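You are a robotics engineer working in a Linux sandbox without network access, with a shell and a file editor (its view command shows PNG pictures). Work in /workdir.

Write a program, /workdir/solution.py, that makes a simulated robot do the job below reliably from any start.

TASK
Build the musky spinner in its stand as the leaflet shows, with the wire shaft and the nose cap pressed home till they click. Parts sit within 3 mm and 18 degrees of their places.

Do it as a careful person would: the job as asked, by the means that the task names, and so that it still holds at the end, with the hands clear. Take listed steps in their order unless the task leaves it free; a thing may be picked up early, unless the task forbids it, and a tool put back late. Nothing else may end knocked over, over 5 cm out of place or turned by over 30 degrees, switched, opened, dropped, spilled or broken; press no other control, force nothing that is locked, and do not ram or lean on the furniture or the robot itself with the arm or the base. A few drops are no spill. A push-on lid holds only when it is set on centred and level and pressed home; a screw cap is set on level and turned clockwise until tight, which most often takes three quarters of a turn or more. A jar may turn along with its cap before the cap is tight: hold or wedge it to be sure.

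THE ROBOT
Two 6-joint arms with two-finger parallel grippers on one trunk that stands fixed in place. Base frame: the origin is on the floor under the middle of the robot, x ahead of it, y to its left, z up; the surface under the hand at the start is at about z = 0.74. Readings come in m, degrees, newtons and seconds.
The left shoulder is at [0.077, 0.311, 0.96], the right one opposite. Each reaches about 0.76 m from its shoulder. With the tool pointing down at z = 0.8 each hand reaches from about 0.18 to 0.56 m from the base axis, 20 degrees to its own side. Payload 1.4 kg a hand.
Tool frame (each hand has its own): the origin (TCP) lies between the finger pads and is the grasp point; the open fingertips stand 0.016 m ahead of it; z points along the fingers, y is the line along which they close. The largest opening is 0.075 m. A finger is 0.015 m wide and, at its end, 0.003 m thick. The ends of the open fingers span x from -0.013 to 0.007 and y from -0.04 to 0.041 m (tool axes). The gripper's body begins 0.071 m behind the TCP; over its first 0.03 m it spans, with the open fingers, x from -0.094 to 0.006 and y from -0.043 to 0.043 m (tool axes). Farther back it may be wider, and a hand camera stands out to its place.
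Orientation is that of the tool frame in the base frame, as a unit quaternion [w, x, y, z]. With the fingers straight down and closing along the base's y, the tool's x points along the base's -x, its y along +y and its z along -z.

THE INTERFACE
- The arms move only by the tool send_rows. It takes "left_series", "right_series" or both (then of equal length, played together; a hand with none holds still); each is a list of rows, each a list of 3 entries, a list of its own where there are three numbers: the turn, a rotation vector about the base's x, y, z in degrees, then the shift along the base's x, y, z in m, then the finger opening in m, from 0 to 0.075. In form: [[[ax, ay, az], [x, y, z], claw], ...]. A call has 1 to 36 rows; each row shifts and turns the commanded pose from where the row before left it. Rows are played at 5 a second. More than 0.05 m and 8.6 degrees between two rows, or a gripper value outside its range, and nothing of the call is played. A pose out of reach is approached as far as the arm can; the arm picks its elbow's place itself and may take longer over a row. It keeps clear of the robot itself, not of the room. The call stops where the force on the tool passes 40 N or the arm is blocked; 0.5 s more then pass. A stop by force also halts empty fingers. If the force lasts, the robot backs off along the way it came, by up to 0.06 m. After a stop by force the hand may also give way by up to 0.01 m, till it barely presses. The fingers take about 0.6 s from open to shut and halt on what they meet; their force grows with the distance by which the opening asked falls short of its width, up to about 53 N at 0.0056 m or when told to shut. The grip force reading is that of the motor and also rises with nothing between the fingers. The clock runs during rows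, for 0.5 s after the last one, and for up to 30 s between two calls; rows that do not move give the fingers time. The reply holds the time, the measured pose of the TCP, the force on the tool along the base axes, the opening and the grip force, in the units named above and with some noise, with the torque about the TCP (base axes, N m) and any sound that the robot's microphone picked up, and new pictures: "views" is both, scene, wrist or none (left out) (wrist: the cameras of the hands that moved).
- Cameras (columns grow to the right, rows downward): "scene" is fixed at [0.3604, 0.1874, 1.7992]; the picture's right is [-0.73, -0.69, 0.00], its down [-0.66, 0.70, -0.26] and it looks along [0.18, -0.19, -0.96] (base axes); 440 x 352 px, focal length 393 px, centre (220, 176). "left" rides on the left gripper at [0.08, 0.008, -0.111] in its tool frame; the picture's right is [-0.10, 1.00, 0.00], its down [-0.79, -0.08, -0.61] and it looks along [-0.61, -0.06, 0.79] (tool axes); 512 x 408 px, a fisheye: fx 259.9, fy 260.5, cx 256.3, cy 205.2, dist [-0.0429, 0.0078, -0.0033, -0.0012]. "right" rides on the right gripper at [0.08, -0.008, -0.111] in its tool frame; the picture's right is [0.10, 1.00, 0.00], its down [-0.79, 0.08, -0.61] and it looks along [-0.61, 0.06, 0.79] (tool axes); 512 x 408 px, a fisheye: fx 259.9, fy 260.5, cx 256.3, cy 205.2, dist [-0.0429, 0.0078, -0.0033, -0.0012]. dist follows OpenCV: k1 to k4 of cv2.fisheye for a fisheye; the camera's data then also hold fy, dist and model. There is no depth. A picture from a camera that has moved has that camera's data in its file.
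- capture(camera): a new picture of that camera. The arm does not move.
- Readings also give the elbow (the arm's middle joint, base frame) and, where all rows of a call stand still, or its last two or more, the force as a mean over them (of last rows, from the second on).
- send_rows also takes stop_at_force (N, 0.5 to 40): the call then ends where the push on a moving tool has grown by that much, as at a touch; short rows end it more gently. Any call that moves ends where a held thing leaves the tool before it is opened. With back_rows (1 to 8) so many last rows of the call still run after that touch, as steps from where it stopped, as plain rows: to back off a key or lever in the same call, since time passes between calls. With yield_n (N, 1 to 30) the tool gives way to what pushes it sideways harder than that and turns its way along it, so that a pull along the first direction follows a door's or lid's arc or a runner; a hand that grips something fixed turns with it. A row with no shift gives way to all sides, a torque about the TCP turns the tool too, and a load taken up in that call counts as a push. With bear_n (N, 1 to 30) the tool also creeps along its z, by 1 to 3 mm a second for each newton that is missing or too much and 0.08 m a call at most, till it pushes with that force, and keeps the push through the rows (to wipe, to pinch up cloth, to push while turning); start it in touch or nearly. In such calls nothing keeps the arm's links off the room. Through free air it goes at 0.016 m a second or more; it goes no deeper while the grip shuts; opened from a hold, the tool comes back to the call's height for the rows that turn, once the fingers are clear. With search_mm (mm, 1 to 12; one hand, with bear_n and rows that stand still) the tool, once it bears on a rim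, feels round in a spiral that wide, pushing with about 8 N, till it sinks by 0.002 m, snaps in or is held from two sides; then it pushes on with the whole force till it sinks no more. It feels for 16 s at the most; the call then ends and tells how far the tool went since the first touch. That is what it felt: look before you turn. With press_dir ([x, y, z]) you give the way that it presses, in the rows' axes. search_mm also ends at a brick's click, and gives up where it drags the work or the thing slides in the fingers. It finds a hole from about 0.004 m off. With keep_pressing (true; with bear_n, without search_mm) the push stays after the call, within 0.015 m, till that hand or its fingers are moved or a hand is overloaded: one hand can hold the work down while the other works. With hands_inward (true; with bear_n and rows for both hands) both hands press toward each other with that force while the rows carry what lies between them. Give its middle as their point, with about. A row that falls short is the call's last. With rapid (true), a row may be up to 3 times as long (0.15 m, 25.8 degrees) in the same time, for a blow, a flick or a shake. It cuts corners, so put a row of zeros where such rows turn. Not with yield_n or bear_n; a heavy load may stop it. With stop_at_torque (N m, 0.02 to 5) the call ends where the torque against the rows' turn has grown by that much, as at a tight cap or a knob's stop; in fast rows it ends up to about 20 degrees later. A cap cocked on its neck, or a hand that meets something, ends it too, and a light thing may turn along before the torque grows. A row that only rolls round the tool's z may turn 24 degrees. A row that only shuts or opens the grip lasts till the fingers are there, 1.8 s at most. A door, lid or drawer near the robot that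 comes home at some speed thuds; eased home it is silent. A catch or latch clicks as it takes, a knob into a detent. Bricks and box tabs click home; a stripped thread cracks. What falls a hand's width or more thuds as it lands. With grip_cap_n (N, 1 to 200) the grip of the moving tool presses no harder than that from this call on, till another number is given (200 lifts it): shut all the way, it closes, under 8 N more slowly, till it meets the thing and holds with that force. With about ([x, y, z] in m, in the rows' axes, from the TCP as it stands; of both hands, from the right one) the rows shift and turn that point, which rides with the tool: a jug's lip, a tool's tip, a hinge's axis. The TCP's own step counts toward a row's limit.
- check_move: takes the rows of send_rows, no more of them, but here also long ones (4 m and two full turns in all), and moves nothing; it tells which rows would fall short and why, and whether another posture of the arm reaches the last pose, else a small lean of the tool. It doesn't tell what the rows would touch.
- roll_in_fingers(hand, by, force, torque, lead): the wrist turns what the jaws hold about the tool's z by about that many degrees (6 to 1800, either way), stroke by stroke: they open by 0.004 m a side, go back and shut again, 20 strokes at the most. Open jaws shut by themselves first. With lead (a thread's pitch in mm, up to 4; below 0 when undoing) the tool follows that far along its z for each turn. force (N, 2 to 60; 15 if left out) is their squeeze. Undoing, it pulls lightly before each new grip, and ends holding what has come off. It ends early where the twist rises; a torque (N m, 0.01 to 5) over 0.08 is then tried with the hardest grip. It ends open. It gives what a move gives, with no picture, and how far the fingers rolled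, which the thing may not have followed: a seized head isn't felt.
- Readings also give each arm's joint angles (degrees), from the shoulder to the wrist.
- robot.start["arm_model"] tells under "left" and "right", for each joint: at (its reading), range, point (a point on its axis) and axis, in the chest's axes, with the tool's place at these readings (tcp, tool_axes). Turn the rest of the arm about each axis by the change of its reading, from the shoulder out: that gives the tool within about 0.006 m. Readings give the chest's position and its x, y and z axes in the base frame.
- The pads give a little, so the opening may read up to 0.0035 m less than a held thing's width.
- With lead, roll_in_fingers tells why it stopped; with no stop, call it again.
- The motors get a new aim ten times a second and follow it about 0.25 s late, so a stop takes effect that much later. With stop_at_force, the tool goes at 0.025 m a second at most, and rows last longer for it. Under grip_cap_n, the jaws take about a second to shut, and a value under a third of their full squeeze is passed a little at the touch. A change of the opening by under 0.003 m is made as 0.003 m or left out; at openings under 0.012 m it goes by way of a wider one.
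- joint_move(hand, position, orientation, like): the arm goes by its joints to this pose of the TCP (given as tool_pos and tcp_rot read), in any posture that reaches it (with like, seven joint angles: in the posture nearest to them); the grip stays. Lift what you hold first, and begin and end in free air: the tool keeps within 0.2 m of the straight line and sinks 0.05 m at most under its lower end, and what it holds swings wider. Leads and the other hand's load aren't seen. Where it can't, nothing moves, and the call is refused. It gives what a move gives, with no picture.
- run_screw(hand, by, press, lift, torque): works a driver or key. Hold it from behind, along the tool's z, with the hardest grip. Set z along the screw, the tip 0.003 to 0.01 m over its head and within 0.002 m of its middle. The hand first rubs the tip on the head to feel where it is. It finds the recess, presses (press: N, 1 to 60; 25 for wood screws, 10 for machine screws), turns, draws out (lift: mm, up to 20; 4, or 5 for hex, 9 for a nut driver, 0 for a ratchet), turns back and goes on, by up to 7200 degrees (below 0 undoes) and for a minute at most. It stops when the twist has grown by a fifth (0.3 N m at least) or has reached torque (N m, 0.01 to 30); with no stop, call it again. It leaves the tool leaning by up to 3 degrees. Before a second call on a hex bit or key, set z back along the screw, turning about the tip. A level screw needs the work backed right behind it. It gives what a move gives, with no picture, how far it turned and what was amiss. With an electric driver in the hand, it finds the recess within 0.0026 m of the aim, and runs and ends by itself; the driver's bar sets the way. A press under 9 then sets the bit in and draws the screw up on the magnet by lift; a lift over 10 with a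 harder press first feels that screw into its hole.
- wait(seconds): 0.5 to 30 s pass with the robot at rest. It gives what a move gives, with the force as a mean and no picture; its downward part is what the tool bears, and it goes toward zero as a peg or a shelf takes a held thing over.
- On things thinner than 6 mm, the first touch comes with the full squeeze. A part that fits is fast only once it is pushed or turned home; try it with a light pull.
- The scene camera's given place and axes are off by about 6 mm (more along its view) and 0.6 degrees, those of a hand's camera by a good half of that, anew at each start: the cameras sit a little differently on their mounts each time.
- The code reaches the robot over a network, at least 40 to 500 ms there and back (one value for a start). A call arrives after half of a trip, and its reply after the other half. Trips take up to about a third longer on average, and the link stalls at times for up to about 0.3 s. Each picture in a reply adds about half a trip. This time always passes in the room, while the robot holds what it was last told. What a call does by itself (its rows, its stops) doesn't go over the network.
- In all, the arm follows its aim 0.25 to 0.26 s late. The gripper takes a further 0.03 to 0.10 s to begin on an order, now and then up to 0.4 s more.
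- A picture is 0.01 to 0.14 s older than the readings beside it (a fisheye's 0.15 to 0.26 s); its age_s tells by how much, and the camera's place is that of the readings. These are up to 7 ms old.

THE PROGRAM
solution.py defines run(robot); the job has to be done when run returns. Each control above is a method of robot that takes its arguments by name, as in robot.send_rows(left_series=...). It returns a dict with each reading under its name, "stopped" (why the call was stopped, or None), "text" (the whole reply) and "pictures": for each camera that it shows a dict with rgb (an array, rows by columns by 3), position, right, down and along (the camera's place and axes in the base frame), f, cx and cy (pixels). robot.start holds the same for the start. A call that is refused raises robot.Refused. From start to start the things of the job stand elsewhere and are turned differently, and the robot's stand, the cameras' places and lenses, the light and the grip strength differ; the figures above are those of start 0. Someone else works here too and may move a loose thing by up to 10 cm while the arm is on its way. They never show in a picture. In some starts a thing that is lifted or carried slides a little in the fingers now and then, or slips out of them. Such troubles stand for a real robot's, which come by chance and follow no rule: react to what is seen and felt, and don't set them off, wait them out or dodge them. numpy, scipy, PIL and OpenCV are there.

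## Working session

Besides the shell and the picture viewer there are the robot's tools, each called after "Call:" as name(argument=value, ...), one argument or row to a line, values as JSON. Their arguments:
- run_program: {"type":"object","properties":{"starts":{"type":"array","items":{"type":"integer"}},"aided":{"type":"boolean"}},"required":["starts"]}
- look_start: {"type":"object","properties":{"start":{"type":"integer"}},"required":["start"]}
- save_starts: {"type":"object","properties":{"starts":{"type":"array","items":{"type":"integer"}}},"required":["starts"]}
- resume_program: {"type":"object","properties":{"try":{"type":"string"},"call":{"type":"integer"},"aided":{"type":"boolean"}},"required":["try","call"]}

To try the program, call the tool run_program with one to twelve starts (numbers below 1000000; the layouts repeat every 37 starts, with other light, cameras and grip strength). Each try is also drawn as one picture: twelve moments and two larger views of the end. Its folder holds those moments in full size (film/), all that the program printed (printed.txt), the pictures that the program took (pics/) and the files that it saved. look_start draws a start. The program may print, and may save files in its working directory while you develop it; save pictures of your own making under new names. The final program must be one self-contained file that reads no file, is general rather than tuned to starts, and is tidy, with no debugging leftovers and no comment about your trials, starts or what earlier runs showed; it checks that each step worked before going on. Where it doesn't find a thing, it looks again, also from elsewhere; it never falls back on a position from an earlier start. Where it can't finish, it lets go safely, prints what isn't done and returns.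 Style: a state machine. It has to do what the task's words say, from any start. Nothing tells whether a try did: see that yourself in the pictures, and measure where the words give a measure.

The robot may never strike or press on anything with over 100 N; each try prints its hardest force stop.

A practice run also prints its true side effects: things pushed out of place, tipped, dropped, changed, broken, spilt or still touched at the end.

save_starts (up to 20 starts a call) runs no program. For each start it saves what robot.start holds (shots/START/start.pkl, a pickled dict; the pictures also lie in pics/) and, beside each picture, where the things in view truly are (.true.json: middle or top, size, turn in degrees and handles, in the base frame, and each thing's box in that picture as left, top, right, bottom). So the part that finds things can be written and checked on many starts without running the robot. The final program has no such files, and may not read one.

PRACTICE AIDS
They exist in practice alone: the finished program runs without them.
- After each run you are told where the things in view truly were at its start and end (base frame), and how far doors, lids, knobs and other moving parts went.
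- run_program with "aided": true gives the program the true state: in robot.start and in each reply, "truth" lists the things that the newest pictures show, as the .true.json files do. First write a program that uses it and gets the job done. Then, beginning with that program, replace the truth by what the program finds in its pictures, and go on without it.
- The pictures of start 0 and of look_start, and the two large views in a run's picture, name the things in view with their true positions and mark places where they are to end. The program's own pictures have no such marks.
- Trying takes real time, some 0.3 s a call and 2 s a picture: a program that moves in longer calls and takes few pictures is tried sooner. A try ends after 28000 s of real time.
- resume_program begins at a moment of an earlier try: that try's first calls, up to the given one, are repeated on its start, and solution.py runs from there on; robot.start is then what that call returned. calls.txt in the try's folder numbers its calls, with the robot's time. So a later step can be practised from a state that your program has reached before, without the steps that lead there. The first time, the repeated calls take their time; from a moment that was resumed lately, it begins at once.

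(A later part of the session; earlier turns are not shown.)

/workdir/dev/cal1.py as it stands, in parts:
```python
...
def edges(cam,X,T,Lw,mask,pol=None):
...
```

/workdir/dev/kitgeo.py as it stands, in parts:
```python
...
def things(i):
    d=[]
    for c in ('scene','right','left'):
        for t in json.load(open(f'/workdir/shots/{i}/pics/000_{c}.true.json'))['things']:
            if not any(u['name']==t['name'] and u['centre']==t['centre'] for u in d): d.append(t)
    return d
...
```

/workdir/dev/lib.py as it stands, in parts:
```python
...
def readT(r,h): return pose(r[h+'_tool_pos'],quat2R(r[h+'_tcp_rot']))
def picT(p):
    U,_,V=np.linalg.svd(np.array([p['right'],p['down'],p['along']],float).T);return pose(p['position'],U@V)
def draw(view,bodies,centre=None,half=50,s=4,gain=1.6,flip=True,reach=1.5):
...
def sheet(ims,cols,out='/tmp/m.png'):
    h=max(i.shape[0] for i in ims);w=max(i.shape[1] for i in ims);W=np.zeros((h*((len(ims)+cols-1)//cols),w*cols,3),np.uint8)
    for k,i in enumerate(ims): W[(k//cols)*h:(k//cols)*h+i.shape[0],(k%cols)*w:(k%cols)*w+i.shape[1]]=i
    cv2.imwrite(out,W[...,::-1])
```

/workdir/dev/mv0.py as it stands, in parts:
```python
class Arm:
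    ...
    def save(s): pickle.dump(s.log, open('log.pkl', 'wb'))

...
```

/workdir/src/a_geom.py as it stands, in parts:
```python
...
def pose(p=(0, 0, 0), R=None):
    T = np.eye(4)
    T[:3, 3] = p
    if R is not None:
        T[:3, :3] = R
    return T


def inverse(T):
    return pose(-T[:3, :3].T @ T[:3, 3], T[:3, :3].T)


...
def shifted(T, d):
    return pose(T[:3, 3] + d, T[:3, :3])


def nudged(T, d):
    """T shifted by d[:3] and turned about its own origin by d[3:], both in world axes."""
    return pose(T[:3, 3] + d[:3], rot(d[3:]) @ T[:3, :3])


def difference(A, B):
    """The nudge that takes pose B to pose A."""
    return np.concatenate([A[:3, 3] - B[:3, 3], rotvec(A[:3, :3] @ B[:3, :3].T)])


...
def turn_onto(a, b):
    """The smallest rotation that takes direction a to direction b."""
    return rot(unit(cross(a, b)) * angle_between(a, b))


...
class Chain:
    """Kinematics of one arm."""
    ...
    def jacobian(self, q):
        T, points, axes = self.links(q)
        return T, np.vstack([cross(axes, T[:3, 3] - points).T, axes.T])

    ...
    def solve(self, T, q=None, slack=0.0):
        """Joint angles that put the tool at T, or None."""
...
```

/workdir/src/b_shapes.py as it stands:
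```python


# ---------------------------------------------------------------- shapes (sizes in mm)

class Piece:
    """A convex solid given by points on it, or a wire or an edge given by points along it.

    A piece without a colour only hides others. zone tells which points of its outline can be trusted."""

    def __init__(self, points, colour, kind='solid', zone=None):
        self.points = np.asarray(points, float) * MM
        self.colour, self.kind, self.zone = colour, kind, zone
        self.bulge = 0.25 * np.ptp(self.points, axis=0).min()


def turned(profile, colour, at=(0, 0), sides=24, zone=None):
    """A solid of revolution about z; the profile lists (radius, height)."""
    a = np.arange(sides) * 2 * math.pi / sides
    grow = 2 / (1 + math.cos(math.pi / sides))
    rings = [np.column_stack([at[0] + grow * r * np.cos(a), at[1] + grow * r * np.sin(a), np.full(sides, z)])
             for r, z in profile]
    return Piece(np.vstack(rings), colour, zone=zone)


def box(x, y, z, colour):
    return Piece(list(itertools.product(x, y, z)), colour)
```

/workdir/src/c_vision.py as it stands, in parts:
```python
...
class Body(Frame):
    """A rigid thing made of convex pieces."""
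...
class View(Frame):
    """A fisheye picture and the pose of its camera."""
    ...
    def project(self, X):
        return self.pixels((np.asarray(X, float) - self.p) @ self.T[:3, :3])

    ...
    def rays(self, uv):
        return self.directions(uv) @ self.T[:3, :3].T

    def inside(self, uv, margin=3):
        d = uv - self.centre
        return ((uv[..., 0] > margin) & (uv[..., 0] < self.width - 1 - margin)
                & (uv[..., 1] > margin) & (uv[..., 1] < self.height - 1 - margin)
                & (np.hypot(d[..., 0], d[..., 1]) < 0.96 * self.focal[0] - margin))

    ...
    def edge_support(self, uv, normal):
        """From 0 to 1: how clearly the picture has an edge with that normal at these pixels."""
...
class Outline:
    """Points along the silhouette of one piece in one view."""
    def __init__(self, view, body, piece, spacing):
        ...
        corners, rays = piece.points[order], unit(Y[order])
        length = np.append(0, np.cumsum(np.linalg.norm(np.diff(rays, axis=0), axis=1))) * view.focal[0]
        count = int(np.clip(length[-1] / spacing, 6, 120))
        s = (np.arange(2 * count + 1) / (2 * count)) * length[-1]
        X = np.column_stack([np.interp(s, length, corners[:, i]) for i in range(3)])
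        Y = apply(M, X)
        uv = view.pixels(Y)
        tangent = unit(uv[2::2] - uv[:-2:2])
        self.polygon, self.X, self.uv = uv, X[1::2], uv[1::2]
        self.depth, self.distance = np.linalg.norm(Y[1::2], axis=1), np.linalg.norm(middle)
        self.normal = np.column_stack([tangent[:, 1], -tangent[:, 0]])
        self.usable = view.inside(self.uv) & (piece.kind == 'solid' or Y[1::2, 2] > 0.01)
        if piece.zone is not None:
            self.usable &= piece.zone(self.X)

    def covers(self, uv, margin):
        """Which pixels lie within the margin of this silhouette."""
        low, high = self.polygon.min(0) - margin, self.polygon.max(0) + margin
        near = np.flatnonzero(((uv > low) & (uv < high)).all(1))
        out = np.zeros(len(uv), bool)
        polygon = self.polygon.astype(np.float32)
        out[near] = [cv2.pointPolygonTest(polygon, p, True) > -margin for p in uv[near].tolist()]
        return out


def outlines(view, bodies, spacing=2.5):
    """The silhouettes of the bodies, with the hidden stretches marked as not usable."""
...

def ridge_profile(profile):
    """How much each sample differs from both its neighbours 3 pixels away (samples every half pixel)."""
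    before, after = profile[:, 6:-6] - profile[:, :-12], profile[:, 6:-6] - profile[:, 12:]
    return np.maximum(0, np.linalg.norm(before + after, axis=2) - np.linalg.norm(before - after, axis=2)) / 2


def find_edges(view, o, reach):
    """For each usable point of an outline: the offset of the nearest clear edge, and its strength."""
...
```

View /tmp/m.png

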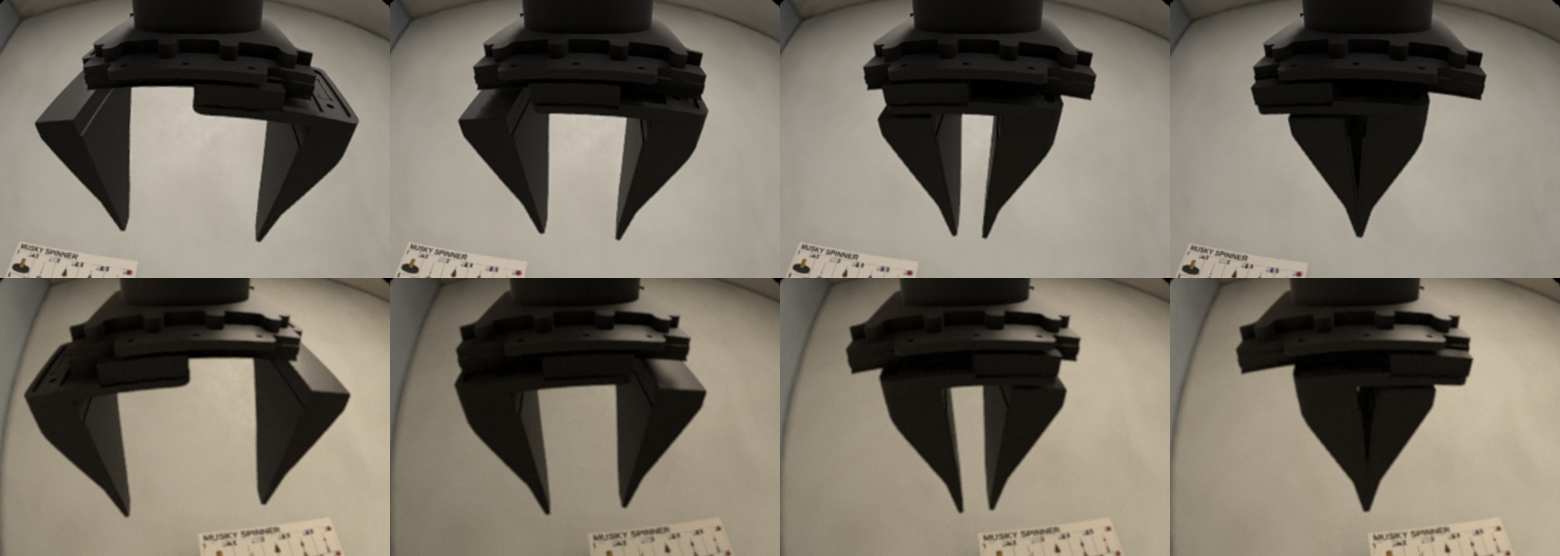

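```bash
cd /workdir; cat >> src/c_vision.py <<'E'


def best_shift(view, bodies, reach, others=()):
    """The picture shift, up to the reach in pixels, that best lays the bodies' outlines on edges."""
    found = [o for o in outlines(view, list(bodies) + list(others), 3.5) if o.body in bodies
             and o.piece.kind != 'wire']
    if not found:
        return np.zeros(2), 0.0
    uv = np.vstack([o.uv[o.usable] for o in found])
    normal = np.vstack([o.normal[o.usable] for o in found])
    steps = np.arange(-round(reach), round(reach) + 1)
    shifts = np.array(list(itertools.product(steps, steps)), float)
    score = view.edge_support(uv + shifts[:, None], normal).mean(1)
    best = np.argmax(score * (1 - 0.15 * (shifts ** 2).sum(1) / reach ** 2))
    return shifts[best], float(score[best])


def swing_view(view, bodies, point, reach, others=()):
    """Turns a view so that the bodies round the point fall where the picture shows them."""
    shift, score = best_shift(view, bodies, reach, others)
    view.T = pose(view.p, turn_onto(view.rays(view.project(point) + shift), point - view.p) @ view.T[:3, :3])
    view.prior, view.x = view.T.copy(), 0 * view.x
    return score
E
cat > dev/shapefit.py <<'E'
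from lib import *
def polydist(poly,U):
    a=poly[:-1];d=poly[1:]-a;w=U[:,None]-a;t=np.clip((w*d).sum(2)/((d*d).sum(1)+1e-12),0,1);e=w-t[...,None]*d;D=(e*e).sum(2);i=D.argmin(1);k=np.arange(len(U))
    return np.sign(d[i,0]*w[k,i,1]-d[i,1]*w[k,i,0])*np.sqrt(D[k,i])
def shapefit(build,x,sig,reaches=(5,3,2,1.5),x0=None,verbose=True):
    """build(x) -> list of (view, bodies); poses are set by build"""
    x=np.array(x,float);x0=x.copy() if x0 is None else x0;sig=np.array(sig,float)
    for reach in reaches:
        M=[]
        for k,(v,bs) in enumerate(build(x)):
            for o in outlines(v,bs):
                off,cl=find_edges(v,o,reach);ok=cl>.2
                if ok.any(): M.append((k,bs.index(o.body),o.body.pieces.index(o.piece),(o.uv[o.usable]+o.normal[o.usable]*off[:,None])[ok],cl[ok]*o.body.weight))
        def res(x):
            S=build(x);return np.concatenate([polydist(Outline(S[k][0],S[k][1][b],S[k][1][b].pieces[p],1.5).polygon,U) for k,b,p,U,w in M])
        W=np.concatenate([m[4] for m in M]);sc=max(.45,.3*reach);r=res(x)
        J=np.array([(res(x+np.eye(len(x))[i]*sig[i]*.02)-r)/.02 for i in range(len(x))]).T;d=np.zeros(len(x))
        for _ in range(6):
            rr=r+J@d;w=W/(1+(rr/sc)**2)**2/(2*sc)**2;H=J.T@(J*w[:,None])+np.eye(len(x));d=d-np.linalg.solve(H,J.T@(w*rr)+d+(x-x0)/sig)
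        x=x+d*sig
        if verbose: print('reach',reach,'n',len(r),'med %.2f -> %.2f'%(np.median(np.abs(r)),np.median(np.abs(r+J@d))))
    build(x)
    return x,np.sqrt(np.diag(np.linalg.inv(H)))*sig
E
cat > dev/f1.py <<'E'
from shapefit import *
def fingers(t,op):
    xa,xb,zt,xa2,xb2,t0,zk,tk,t2=t;z2=-40;out=[]
    xs=lambda z:(xa+(xa2-xa)*(zt-z)/(zt-z2),xb+(xb2-xb)*(zt-z)/(zt-z2))
    for s in (1,-1):
        ring=lambda z,th:[(x,s*(op*500+y),z) for x in xs(z) for y in (0,th)]
        zone=lambda X:X[:,2]>-.028
        out+=[Piece(ring(zt,t0)+ring(zk,tk),'black',zone=zone),Piece(ring(zk,tk)+ring(z2,t2),'black',zone=zone)]
    return out+[box((-75,6),(-43,43),(-85,-60),None)]
t0=np.array([4.5,-4.5,16,5,-48,2.5,4,4,20]);groups=[]
for st in (0,5,7):
    L=pickle.load(open(f'/workdir/runs/008_start{st}/log.pkl','rb'))
    for h in ('right','left'):
        g=[]
        for e in L:
            if e['tag']=='fing' and e['hand']==h:
                p=e['r']['pictures'][h];g.append((View(p,inverse(readT(e['r'],h))@picT(p)),e['r'][h+'_opening']))
        T0=g[0][0].T.copy();v=g[2][0];swing_view(v,[Body(fingers(t0,g[2][1]),pose())],np.zeros(3),14);groups.append((T0,g,difference(v.T,T0)))
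L=pickle.load(open(f'/workdir/runs/010_start7/log.pkl','rb'));side=[]
for e in L:
    if e['tag']=='side':
        p=e['r']['pictures']['left'];v=View(p,inverse(readT(e['r'],'right'))@picT(p));v.own=[Body(fingers(t0,.075),v.T@inverse(groups[5][0]),weight=0)]
        op=e['r']['right_opening'];print(swing_view(v,[Body(fingers(t0,op),pose())],np.zeros(3),30));side.append((v.T.copy(),v,op))
side=side[:3]+side[4:]
def build(x):
    S=[]
    for i,(T0,g,_) in enumerate(groups):
        for v,op in g: v.T=nudged(T0,x[9+6*i:15+6*i]);S.append((v,[Body(fingers(x[:9],op),pose())]))
    for i,(T0,v,op) in enumerate(side):
        v.T=nudged(T0,x[45+6*i:51+6*i]);v.own[0].T=v.T@inverse(nudged(groups[5][0],x[39:45]));S.append((v,[Body(fingers(x[:9],op),pose())]))
    return S
x=np.r_[t0,np.concatenate([g[2] for g in groups]),np.zeros(6*len(side))];x0=x.copy();x0[9:45]=0
sig=np.r_[3,3,.5,5,10,2,5,2,5,np.tile([.003]*3+[.007]*3,6),np.tile([.006]*3+[.05]*3,len(side))]
x,sd=shapefit(build,x,sig,(9,7,5,3,2,1.5),x0)
print(x[:9],sd[:9]);print(x[9:].reshape(-1,6)*[1e3,1e3,1e3,57.3,57.3,57.3])
S=build(x);pickle.dump(x,open('/tmp/f1.pkl','wb'))
sheet([draw(*S[i],np.array([0,0,-.01]),(85,55),3) for i in (0,2,3,21,22,24,25,26,27)],3)
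E
cd dev; time python f1.py
```

```text
0.8918520515902723
0.8880621856712176
0.6766435347776574
0.829415799928917
0.0
reach 9 n 2546 med 1.33 -> 0.56
reach 7 n 2476 med 0.52 -> 0.45
reach 5 n 2496 med 0.46 -> 0.40
reach 3 n 2534 med 0.40 -> 0.30
reach 2 n 2567 med 0.31 -> 0.20
reach 1.5 n 2342 med 0.17 -> 0.15
[  8.11  -3.75  15.72   8.14 -44.14   2.67 -10.89   7.39  19.47] [0.39 0.49 0.45 0.48 0.72 0.08 0.61 0.12 0.34]
[[-0.74 -1.73  2.17 -0.31  0.06  0.16]
 [-0.16  2.11  3.31 -0.29  0.31  0.1 ]
 [-0.21 -0.19 -0.37  0.22  0.15 -0.01]
 [ 4.43  2.09  4.47  0.19 -0.09 -0.07]
 [-0.9  -1.2   2.58  0.21 -0.02 -0.14]
 [-1.3  -1.18  4.53  0.29  0.07 -0.33]
 [ 1.02  0.03  0.56  0.41  0.14  0.73]
 [ 0.54  0.04  0.82 -0.01  0.23  0.61]
 [ 0.54 -0.13 -0.42  0.64 -1.77 -0.16]
 [ 0.    0.    0.    0.    0.    0.  ]]
real	0m25.046s
user	0m25.277s
sys	0m0.376s
```

View /tmp/m.png

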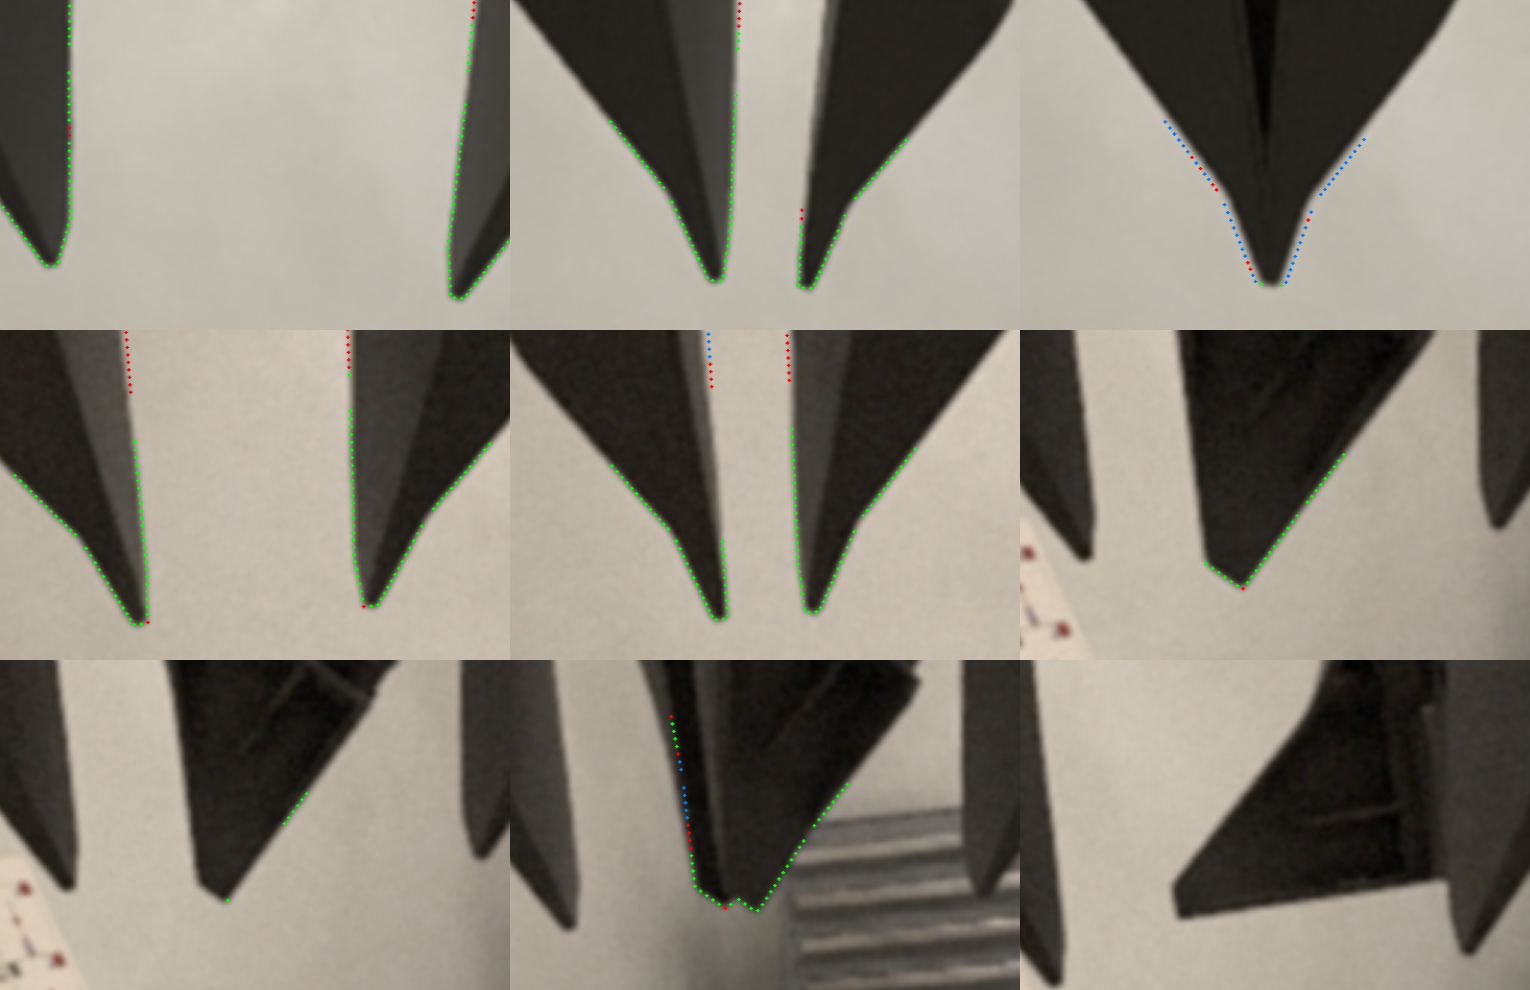

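```bash
cd /workdir; python - <<'E'
s=open('src/c_vision.py').read()
a=s.index('    def covers(self');b=s.index('def ridge_profile')
s=s[:a]+'''    def covers(self, uv):
        """Which pixels lie in this silhouette."""
        near = np.flatnonzero(((uv > self.low) & (uv < self.high)).all(1))
        out = np.zeros(len(uv), bool)
        out[near] = [cv2.pointPolygonTest(self.polygon, p, False) > 0 for p in uv[near].tolist()]
        return out


def outlines(view, bodies, spacing=2.5):
    """The silhouettes of the bodies, with the hidden stretches marked as not usable."""
    found = [Outline(view, body, piece, spacing) for body in bodies + view.own for piece in body.pieces]
    found = [o for o in found if len(o.X) and view.inside(o.uv, -30).any()]
    solids = [o for o in found if o.piece.kind == 'solid']
    low, high = np.array([o.low for o in solids]) - 4, np.array([o.high for o in solids]) + 4
    for o in found:
        o.usable &= o.body.weight > 0 and o.piece.colour is not None
        if not solids or not o.usable.any():
            continue
        gap = (3.5 if o.piece.kind == 'wire' else 1.8) * o.normal
        for k in np.flatnonzero(((low < o.high) & (high > o.low)).all(1)):
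            other = solids[k]
            if other is o:
                continue
            if other.piece.colour == o.piece.colour and other.body is o.body:
                o.usable &= ~other.covers(o.uv + gap)
            else:
                behind = o.depth > other.distance - other.piece.bulge
                if behind.any():
                    o.usable &= ~(behind & (other.covers(o.uv + gap) | other.covers(o.uv - gap)))
    return [o for o in found if o.usable.any()]


'''+s[b:]
s=s.replace("self.polygon, self.X, self.uv = uv, X[1::2], uv[1::2]","self.polygon, self.X, self.uv = uv.astype(np.float32), X[1::2], uv[1::2]\n        self.low, self.high = uv.min(0), uv.max(0)")
open('src/c_vision.py','w').write(s)
s=open('dev/f1.py').read()
s=s.replace("xa,xb,zt,xa2,xb2,t0,zk,tk,t2=t;","xa,xb,zt,xa2,xb2,t0,zk,tk,t2,i0,i2=t;")
s=s.replace("for y in (0,th)]","for y in (i0+(i2-i0)*(zt-z)/(zt-z2),th)]")
s=s.replace("t0=np.array([4.5,-4.5,16,5,-48,2.5,4,4,20])","t0=np.array([7,-4.5,15,7,-45,2.6,-11,7.4,19.5,0,0])")
s=s.replace("and e['hand']==h:","and e['hand']==h and e['r'][h+'_opening']>.01:")
s=s.replace("x[9+6*i:15+6*i]","x[11+6*i:17+6*i]").replace("x[45+6*i:51+6*i]","x[47+6*i:53+6*i]").replace("x[39:45]","x[41:47]").replace("x[:9]","x[:11]").replace("sd[:9]","sd[:11]").replace("x[9:]","x[11:]").replace("x0[9:45]","x0[11:47]")
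s=s.replace("sig=np.r_[3,3,.5,5,10,2,5,2,5,","sig=np.r_[.2,3,1.5,1,10,2,5,2,5,1,2,").replace("(0,2,3,21,22,24,25,26,27)","(0,1,2,15,17,18,19,20,21)").replace("op=e['r']['right_opening']","op=e['r']['right_opening'] or -.002").replace("np.zeros(3),30)","np.zeros(3),40)")
open('dev/f1.py','w').write(s)
s=open('dev/shapefit.py').read().replace("a=poly[:-1]","poly=poly.astype(float);a=poly[:-1]");open('dev/shapefit.py','w').write(s)
E
cd dev; time python f1.py
```

```text
0.642054247479168
0.7450350335746873
0.6996873541019207
0.7972856621813861
0.7489765091382719
reach 9 n 3039 med 0.79 -> 0.28
reach 7 n 3161 med 0.29 -> 0.27
reach 5 n 3148 med 0.28 -> 0.27
reach 3 n 3166 med 0.28 -> 0.27
reach 2 n 3162 med 0.27 -> 0.24
reach 1.5 n 3143 med 0.23 -> 0.21
[  7.07  -5.48  14.22   6.95 -51.84   2.78 -10.19   7.01  18.65  -0.06   2.02] [0.19 0.33 0.54 0.39 0.8  0.08 0.47 0.07 0.31 0.05 0.09]
[[-1.43 -1.79  0.83 -0.3  -0.07  0.12]
 [-1.05  2.17  2.13 -0.23  0.26  0.06]
 [-1.07 -0.3  -1.62  0.18  0.1  -0.03]
 [ 3.63  2.    3.14  0.16 -0.17 -0.13]
 [-1.52 -1.28  1.25  0.22 -0.18 -0.19]
 [-1.99 -1.43  3.18  0.21 -0.06 -0.41]
 [-5.75  0.64  3.76  1.19 -2.29  1.17]
 [-3.7   0.49  4.02  0.73 -1.92  0.62]
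 [-0.62  2.   -0.42  0.93 -2.38 -1.08]
 [-1.88  1.8   2.54  0.28 -1.37  0.08]]
real	0m36.547s
user	0m36.973s
sys	0m0.332s
```

View /tmp/m.png

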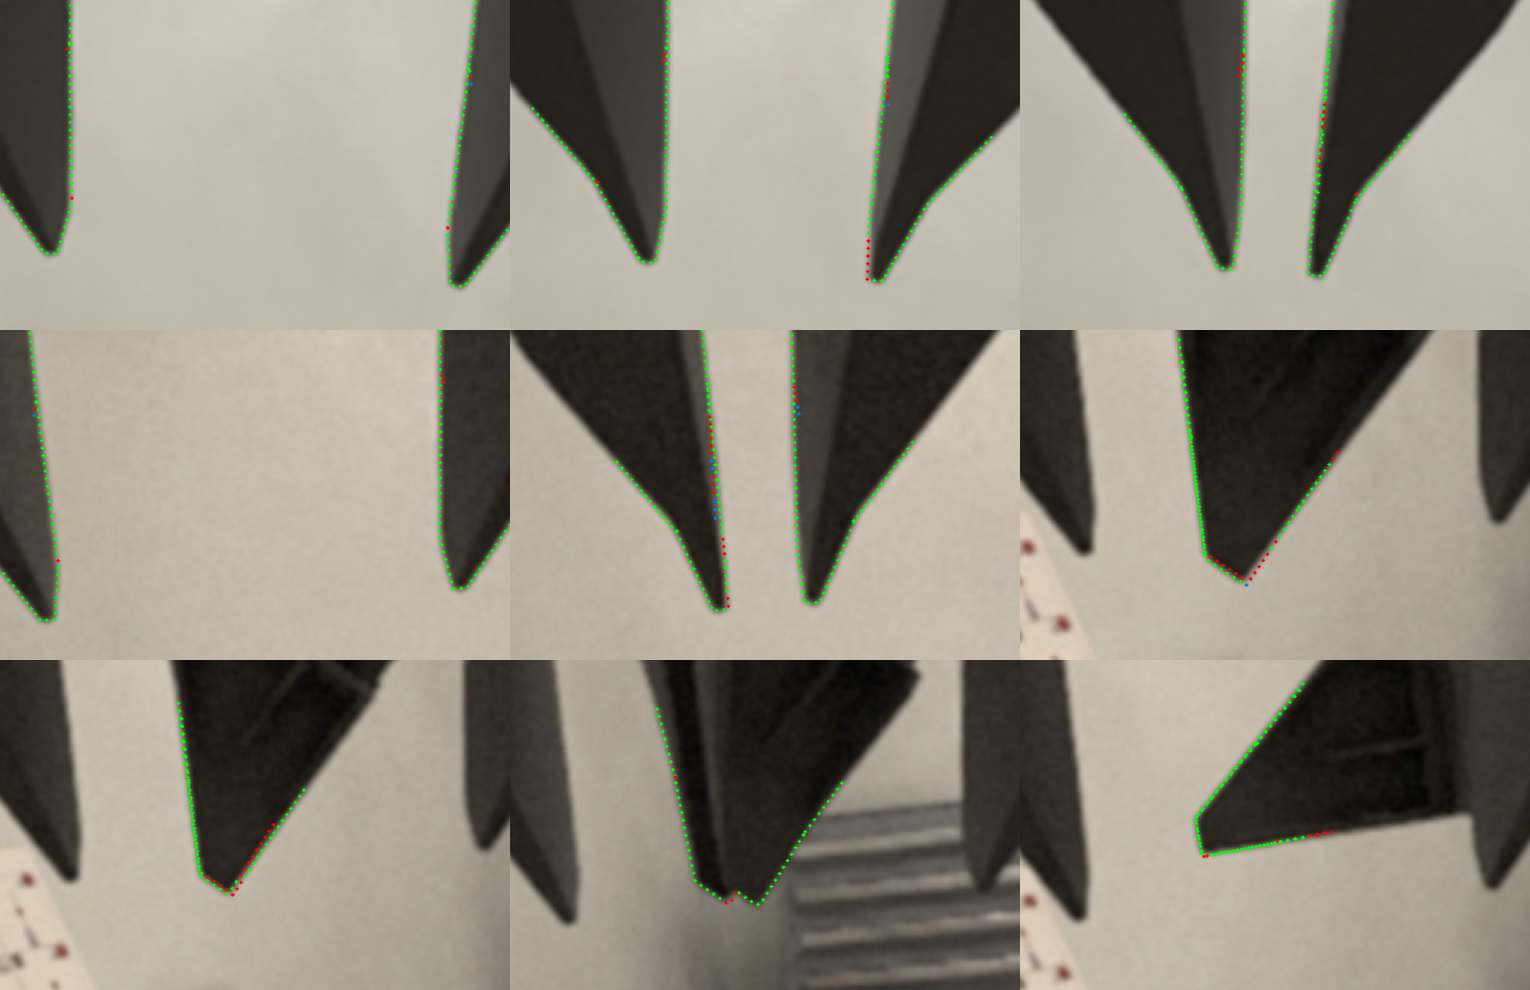

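```bash
cd /workdir/dev; python - <<'E'
s=open('f1.py').read()
a=s.index('def fingers');b=s.index('groups=[]')
s=s[:a]+'''def fingers(t,op):
    Z=[t[0],t[1],-40];P=t[2:].reshape(3,7);out=[]
    for s in (1,-1):
        def ring(i):
            xa,xb,ya,yb,ea,eb,th=P[i];return [(x,s*(op*500+y),Z[i]) for x,y in ((xa,ya),(xb,yb),(xa-ea,th),(xb+eb,th))]
        zone=lambda X:X[:,2]>-.028
        out+=[Piece(ring(0)+ring(1),'black',zone=zone),Piece(ring(1)+ring(2),'black',zone=zone)]
    return out+[box((-75,6),(-43,43),(-85,-60),None)]
t0=np.r_[14.5,-10,7,-5,0,0,0,0,2.8, 7,-26,.8,.8,0,0,7, 7,-52,2,2,0,0,18.6];'''+s[b:]
s=s.replace("x[11+6*i:17+6*i]","x[23+6*i:29+6*i]").replace("x[47+6*i:53+6*i]","x[59+6*i:65+6*i]").replace("x[41:47]","x[53:59]").replace("x[:11]","x[:23]").replace("sd[:11]","sd[:23]").replace("x[11:]","x[23:]").replace("x0[11:47]","x0[23:59]")
s=s.replace("sig=np.r_[.2,3,1.5,1,10,2,5,2,5,1,2,","sig=np.r_[1.5,3, .2,2,.5,.5,1,1,1, .3,3,1,1,1,1,2, .5,4,2,2,2,2,3,").replace("(9,7,5,3,2,1.5)","(7,5,3,2,1.5)")
open('f1.py','w').write(s)
E
time python f1.py
```

```text
0.8725370323922814
0.8663810904795605
0.7406325785314704
0.8266575407617675
0.8610742470838314
reach 7 n 3187 med 0.57 -> 0.20
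reach 5 n 3203 med 0.20 -> 0.19
reach 3 n 3171 med 0.19 -> 0.17
reach 2 n 3167 med 0.17 -> 0.16
reach 1.5 n 3144 med 0.16 -> 0.16
[ 13.67  -9.44   7.    -4.54   0.23   0.02  -0.12   0.18   2.7    7.1  -24.86   0.33   0.59   0.7    0.18   7.07   7.07 -52.57   2.     2.79  -0.99   0.61  17.19] [0.43 0.35 0.18 0.4  0.09 0.06 0.26 0.51 0.11 0.26 0.32 0.08 0.04 0.3  0.35 0.1  0.49 0.86 2.   0.13 0.66 0.92 0.39]
[[-1.42 -1.52  0.05 -0.23 -0.07  0.2 ]
 [-0.93  2.13  1.55 -0.25  0.16  0.06]
 [-0.98 -0.32 -2.23  0.2   0.01 -0.07]
 [ 3.67  1.69  2.31  0.11 -0.17 -0.24]
 [-1.57 -1.42  0.33  0.2  -0.14 -0.24]
 [-2.   -1.21  2.35  0.3  -0.04 -0.38]
 [-3.88  0.43  3.18  1.52 -1.2   0.81]
 [-2.18  1.12  3.32  0.97 -1.1   0.48]
 [-0.53 -1.32 -1.95  0.87 -2.29 -0.64]
 [-0.62 -1.96  0.03  0.08 -0.76  0.13]]
real	0m30.699s
user	0m31.052s
sys	0m0.300s
```

```bash
cd /workdir; python -c "
from PIL import Image
import numpy as np
def f(k,c,h):
    im=np.array(Image.open(f'/tmp/v/{k:02d}.png').rotate(180).crop((c[0]-h,c[1]-h,c[0]+h,c[1]+h))).astype(float)/255
    im=(np.clip(im*1.7,0,1)**0.8*255).astype(np.uint8)
    return Image.fromarray(im).resize((380,380),Image.BICUBIC)
T=[(12,(238,365),42),(17,(188,365),42),(15,(241,368),40),(17,(238,302),32),(16,(248,360),48),(16,(415,330),48),(18,(236,362),46),(15,(190,290),38),(7,(252,352),56),(11,(250,325),70),(18,(182,305),34),(24,(256,300),90)]
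W=Image.new('RGB',(1520,1140))
for i,t in enumerate(T): W.paste(f(*t),(i%4*380,i//4*380))
W.save('/tmp/m.png')"; cat dev/x5.py; grep -n "" runs/010_start7/calls.txt | head -5
```

```text
@guarded
def run(robot, A):
    rng = np.random.default_rng(1)
    A.keep('start', robot.start)
    home = {'left': [0.27, 0.46, 1.0], 'right': [0.27, -0.46, 1.0]}
    for h, o, s in (('right', 'left', -1), ('left', 'right', 1)):
        A.move(o, home[o], tool_R(-35 * s, 10), tag='park')
        def head(p): return math.degrees(math.atan2(p[1] - .3 * s, p[0] - .06))
        n = 0
        while n < 18:
            p = np.array([rng.uniform(.26, .46), rng.uniform(-.2, .12) if s < 0 else rng.uniform(0.0, .33), rng.uniform(.87, 1.02)])
            R = tool_R(np.clip(head(p) + rng.uniform(-45, 45), -60, 60), rng.uniform(-5, 40), rng.uniform(-25, 25))
            q, e = ik(h, p, R)
            if e > 1e-4 or (q - LO).min() < .08 or (HI - q).min() < .08: continue
            A.move(h, p, R, views='wrist', hold=2, tag='cal'); n += 1
        p = np.array([.33, .13 * s + .05, .93]); R = tool_R(head(p), 20)
        q0, e = ik(h, p, R); A.move(h, p, R)
        for d in ([3, 0, 0, 0, 3, 3], [-3, 0, 0, 0, -3, -3], [0, 3, 3, 3, 0, 0], [0, -3, -3, -3, 0, 0]):
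            A.move(h, *fk(h, q0 + np.radians(d)))
            A.move(h, p, R, v=0.005, w=1, hold=2, views='wrist', tag='hys')
        p = np.array([.36, .3 * s, 1.05]); R = tool_R(0, 65)
        for c in (0.075, 0.04, 0.014, 0.0):
            A.move(h, p, R, claw=c, hold=5, views='wrist', tag='fing')
        A.move(h, p, R, claw=0.075, hold=3)
1:1 3.5 s send_rows
2:2 7.3 s send_rows
3:3 8.9 s send_rows
4:4 11.2 s send_rows
5:5 14.4 s send_rows
```

View /tmp/m.png

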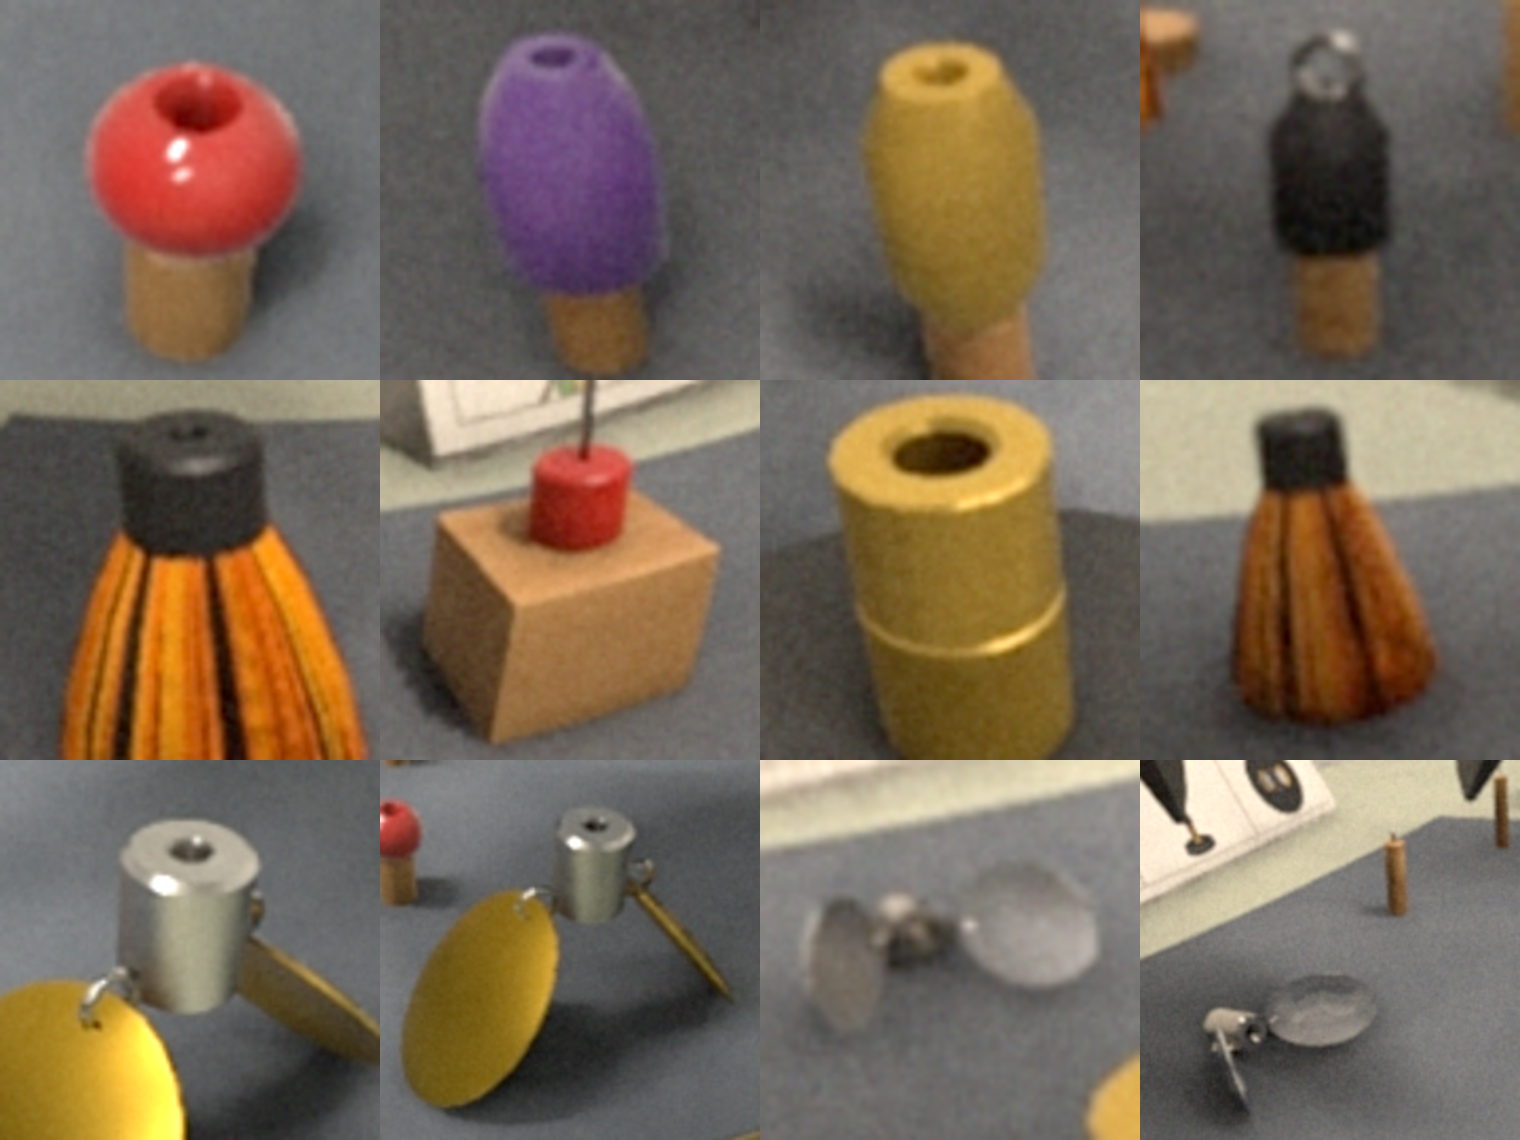

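```bash
cd /workdir; cat >> src/b_shapes.py <<'E'


def fingers(opening):
    """The gripper in its tool frame."""
    sections = [[(7, .2, 13.7), (-4.5, 0, 13.7), (7, 2.7, 13.7), (-4.4, 2.7, 13.7)],
                [(7.1, .3, -9.4), (-24.9, .6, -9.4), (6.4, 7.1, -9.4), (-24.7, 7.1, -9.4)],
                [(7.1, 2, -40), (-52.6, 2.8, -40), (7.5, 17.2, -40), (-52, 17.2, -40)],
                [(7.5, 1, -68), (-75, 1, -68), (7.5, 30, -68), (-75, 30, -68),
                 (7.5, 28, -54), (-60, 28, -54)]]
    pieces = [box((-94, 8), (-55, 55), (-90, -62), None)]
    for side, k in itertools.product((1, -1), range(3)):
        points = (np.array(sections[k] + sections[k + 1]) + [0, opening / MM / 2, 0]) * [1, side, 1]
        pieces.append(Piece(points, 'black' if k < 2 else None, zone=lambda X: X[:, 2] > -0.028))
    return pieces
E
cat > dev/shp.py <<'E'
from lib import *
import kitgeo
from cal1 import board as _board
def boardT(st):
    R,c=_board(st);return pose(c+[0,0,.749],R)
P0=dict(bead=[4.0,5.9,6.75,7.0],bullet=[5,6.6,7.7,8,7.7,6.6,4.5],body=[4,5,6,6.8,7,6.5,5],nose=[7,7,13,3.5,19],peg=[4.3,4.3,45,5,37,8,5],block=[17,22,26,8,27,38,.8],
  skirt=[15,16,14,11,6.5,6,38],stand=[55,12,11,36,12,62],far=[60,-80,80,-200,90,215],
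  large=[5.5,14,7,2,35,24,15,.8],small=[5.5,14,7,2,35,18,11.5,.8])
def bead(t,c): return [turned([(r,6+s*z) for r,z in zip(t,(6,4,2,0)) for s in (1,-1)],c)]
def bullet(t): return [turned(zip(t,(0,3,7,11,15,19,22)),'purple')]
def body(t): return [turned(zip(t,(0,4,9,14,18,22,26)),'brass')]
def nose(t): return [turned([(t[0]-.7,0),(t[0],.7),(t[1],t[2]),(t[3],t[4])],'black')]
def skirt(t): return [turned(zip(t[:5],(0,3,15,27,t[6])),'orange'),turned([(t[5],t[6]),(t[5],47.3),(t[5]-.7,48)],'black')]
def stand(t): return [turned([(t[0],0),(t[0],t[1]-1),(t[0]-1,t[1])],'black',sides=48),turned([(t[2],t[1]),(t[2],t[3])],'brass'),turned([(t[4],t[3]),(t[4],t[5]-.7),(t[4]-.7,t[5])],'brass')]
def spoon(t,col):
    r,h,x0,z0,ang,a,b,th=t;out=[turned([(r-.6,0),(r,.6),(r,h-.6),(r-.6,h)],'steel')];u=np.arange(32)*2*np.pi/32;an=np.radians(ang)
    for s in (1,-1):
        d=np.array([s*np.sin(an),0,-np.cos(an)]);n=np.array([s*np.cos(an),0,np.sin(an)]);c=np.array([s*x0,0,z0])+a*d
        out.append(Piece(np.vstack([c+k*(a*np.cos(u)[:,None]*d+b*np.sin(u)[:,None]*[0,1,0])+w*th*n for k,w in ((1,0),(.7,.7),(.7,-.7))]),col))
    return out
SEAT={'green':(-100,-200),'red1':(-100,-130),'red2':(-30,-200),'white':(-30,-130),'bullet':(-90,130),'body':(-70,200),'nose':(-10,140)}
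def moved(ps,d):
    return [Piece(p.points/MM+d,p.colour,p.kind,p.zone) for p in ps]
def kit(P,camp):
    out=[];g=P['peg']
    for k,xy in SEAT.items():
        ps=bead(P['bead'],k.strip('12')) if k[0] in 'grw' else globals()[k](P[k])
        out+=moved(ps,[*xy,14])+[turned([(g[0],0),(g[0],14)],'wood',xy)]
    f=P['far'];out+=[turned([(g[1],0),(g[1],g[4])],'wood',f[0:2]),turned([(g[1],0),(g[1],g[2])],'wood',f[2:4]),turned([(g[5],0),(g[5],g[6])],'wood',f[4:6])]
    b=P['block'];out+=[box((90-b[0],90+b[0]),(125-b[1],125+b[1]),(0,b[2]),'wood'),turned([(b[3],b[4]),(b[3],b[5]-1),(b[3]-1,b[5])],'red',(90,125))]
    C=np.array([[-170,-280],[170,-280],[170,280],[-170,280]])
    for i in range(4):
        a,b=C[i],C[(i+1)%4];o=np.array([(b-a)[1],-(b-a)[0]])
        if (camp[:2]*1000-a)@o<0: out.append(Piece(np.c_[a+(b-a)*np.linspace(.02,.98,20)[:,None],np.zeros(20)],'board','edge'))
    return out
def qfine(ch,r,h):
    a=r[h+'_joint angles'];q0=np.radians([a[0],a[1],a[3],a[4],a[5],a[6]]);T,J=ch.jacobian(q0);w=np.r_[[1e4]*3,[1400]*3]
    return q0+np.linalg.lstsq(np.vstack([J*w[:,None],np.eye(6)*2000]),np.r_[difference(readT(r,h),T)*w,np.zeros(6)],rcond=None)[0]
CH={'left':Chain(1),'right':Chain(-1)}
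def mount(L,h):
    V=[];T0=None
    for e in L:
        if e['tag']=='fing' and e['hand']==h and e['r'][h+'_opening']>.01:
            p=e['r']['pictures'][h];T0=inverse(readT(e['r'],h))@picT(p) if T0 is None else T0;V.append((View(p,T0),e['r'][h+'_opening']))
    v=V[2][0];swing_view(v,[Body(fingers(V[2][1]),pose())],np.zeros(3),22);d=v.T[:3,:3].T@T0[:3,:3]
    T=shifted(T0,-(T0[:3,:3]@v.T[:3,:3].T@(-T0[:3,3])+T0[:3,3])*-1)
    from shapefit import shapefit
    def build(x):
        for v,o in V: v.T=nudged(T0,x)
        return [(v,[Body(fingers(o),pose())]) for v,o in V]
    x,sd=shapefit(build,difference(T,T0),[.003]*3+[.005]*3,(8,5,3,2,1.5),np.zeros(6),False)
    return nudged(T0,x),x,sd
E
cat > dev/f2.py <<'E'
from shp import *
import cal2
old=pickle.load(open('cal2.pkl','rb'));M={};out=[]
for st in (0,5,7):
    L=pickle.load(open(f'/workdir/runs/008_start{st}/log.pkl','rb'))
    for h in ('right','left'):
        M[st,h],x,sd=mount(L,h);print(st,h,x*[1e3,1e3,1e3,57.3,57.3,57.3],sd*[1e3,1e3,1e3,57.3,57.3,57.3],old[st,h][6:12]*[1e3,1e3,1e3,57.3,57.3,57.3])
pickle.dump(M,open('mounts.pkl','wb'))
for t in kitgeo.things(7): print(t)
E
cd dev; time python f2.py
```

```text
0 right [-1.6  -1.29 -0.12 -0.14 -0.01  0.23] [0.36 0.3  0.38 0.11 0.2  0.1 ] [-1.91 -1.15 -4.49 -0.21  0.17  0.01]
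0 left [ 2.21  0.06  0.73 -0.07  0.07  0.09] [0.64 0.66 1.03 0.26 0.27 0.25] [-3.2   0.41  3.15 -0.58 -0.02  0.04]
5 right [-1.12 -0.36 -2.36  0.16  0.06 -0.04] [0.36 0.31 0.35 0.11 0.19 0.11] [ -3.68   3.61 -18.7    0.2    0.16  -0.11]
5 left [ 3.34  1.76  2.04  0.12 -0.03 -0.21] [0.35 0.37 0.39 0.12 0.2  0.12] [ 1.48  0.55  0.35 -0.33 -0.17  0.  ]
7 right [-1.8  -1.41  0.15  0.2  -0.05 -0.24] [0.35 0.37 0.37 0.12 0.19 0.12] [-6.12  1.41 -2.83  0.26  0.11 -0.04]
7 left [-2.22 -1.12  2.2   0.3   0.03 -0.34] [0.34 0.36 0.36 0.12 0.2  0.12] [ 1.42 -2.5  -3.1  -0.08 -0.13 -0.01]
{'name': 'wire stand', 'centre': [0.458, 0.115, 0.78], 'size': [0.11, 0.11, 0.062], 'yaw': -35.0, 'tilt': 0, 'foot_top_z': [0.749, 0.811], 'box': [162, 225, 208, 272]}
{'name': 'silicone skirt', 'centre': [0.597, 0.305, 0.773], 'size': [0.032, 0.032, 0.048], 'yaw': -64.0, 'tilt': 0, 'foot_top_z': [0.749, 0.797], 'box': [78, 243, 94, 258]}
{'name': 'bullet weight', 'centre': [0.452, 0.221, 0.774], 'size': [0.016, 0.016, 0.022], 'yaw': -91.0, 'tilt': 0, 'foot_top_z': [0.763, 0.785], 'box': [145, 273, 153, 281]}
{'name': 'glass bead', 'centre': [0.439, -0.039, 0.769], 'size': [0.014, 0.014, 0.012], 'yaw': -91.0, 'tilt': 0, 'foot_top_z': [0.763, 0.775]}
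{'name': 'brass body', 'centre': [0.473, 0.29, 0.776], 'size': [0.014, 0.014, 0.026], 'yaw': -91.0, 'tilt': 0, 'foot_top_z': [0.763, 0.789], 'box': [114, 285, 122, 292]}
{'name': 'glass bead', 'centre': [0.438, -0.109, 0.769], 'size': [0.014, 0.014, 0.012], 'yaw': -91.0, 'tilt': 0, 'foot_top_z': [0.763, 0.775]}
{'name': 'large twin spoon', 'centre': [0.54, -0.158, 0.775], 'size': [0.068, 0.03, 0.052], 'yaw': 14.0, 'tilt': 0, 'foot_top_z': [0.749, 0.801], 'box': [240, 147, 264, 168]}
{'name': 'glass bead', 'centre': [0.509, -0.04, 0.769], 'size': [0.014, 0.014, 0.012], 'yaw': -91.0, 'tilt': 0, 'foot_top_z': [0.763, 0.775]}
{'name': 'glass bead', 'centre': [0.508, -0.11, 0.769], 'size': [0.014, 0.014, 0.012], 'yaw': -91.0, 'tilt': 0, 'foot_top_z': [0.763, 0.775]}
{'name': 'small twin spoon', 'centre': [0.615, 0.102, 0.76], 'size': [0.054, 0.023, 0.042], 'yaw': 90.0, 'tilt': 104, 'foot_top_z': [0.744, 0.776], 'box': [146, 187, 165, 207]}
{'name': 'wire shaft', 'centre': [0.632, 0.213, 0.865], 'size': [0.016, 0.016, 0.219], 'yaw': -91.0, 'tilt': 0, 'foot_top_z': [0.755, 0.974], 'box': [84, 190, 112, 217]}
{'name': 'nose cap', 'centre': [0.533, 0.23, 0.776], 'size': [0.014, 0.014, 0.026], 'yaw': -91.0, 'tilt': 0, 'foot_top_z': [0.763, 0.789], 'box': [123, 248, 130, 255]}
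{'name': 'teal t-shirt', 'centre': [0.526, 0.514, 0.779], 'corners': [[0.441, 0.553, 0.754], [0.458, 0.405, 0.748], [0.626, 0.486, 0.75], [0.591, 0.613, 0.753]], 'top_z': 0.872, 'own_corners': [[0.521, 0.434, 0.746], [0.503, 0.509, 0.745], [0.624, 0.531, 0.745], [0.453, 0.453, 0.747]], 'lies_open': 0.17, 'neck': [0.579, 0.606, 0.746], 'box': [0, 288, 80, 352]}
{'name': 'shallow basket', 'centre': [0.536, 0.505, 0.78], 'size': [0.3, 0.225, 0.08], 'yaw': 0.0, 'tilt': 0, 'foot_top_z': [0.74, 0.82], 'box': [0, 242, 101, 352]}
{'name': 'folded teal t-shirt', 'centre': [0.532, -0.352, 0.792], 'size': [0.215, 0.244, 0.021], 'yaw': -90.0, 'tilt': 0, 'foot_top_z': [0.781, 0.802], 'box': [259, 65, 370, 141]}
{'name': 'folded teal t-shirt', 'centre': [0.537, -0.357, 0.771], 'size': [0.215, 0.244, 0.021], 'yaw': -89.0, 'tilt': 0, 'foot_top_z': [0.759, 0.783], 'box': [260, 104, 370, 134]}
real	0m5.042s
user	0m4.585s
sys	0m0.331s
```

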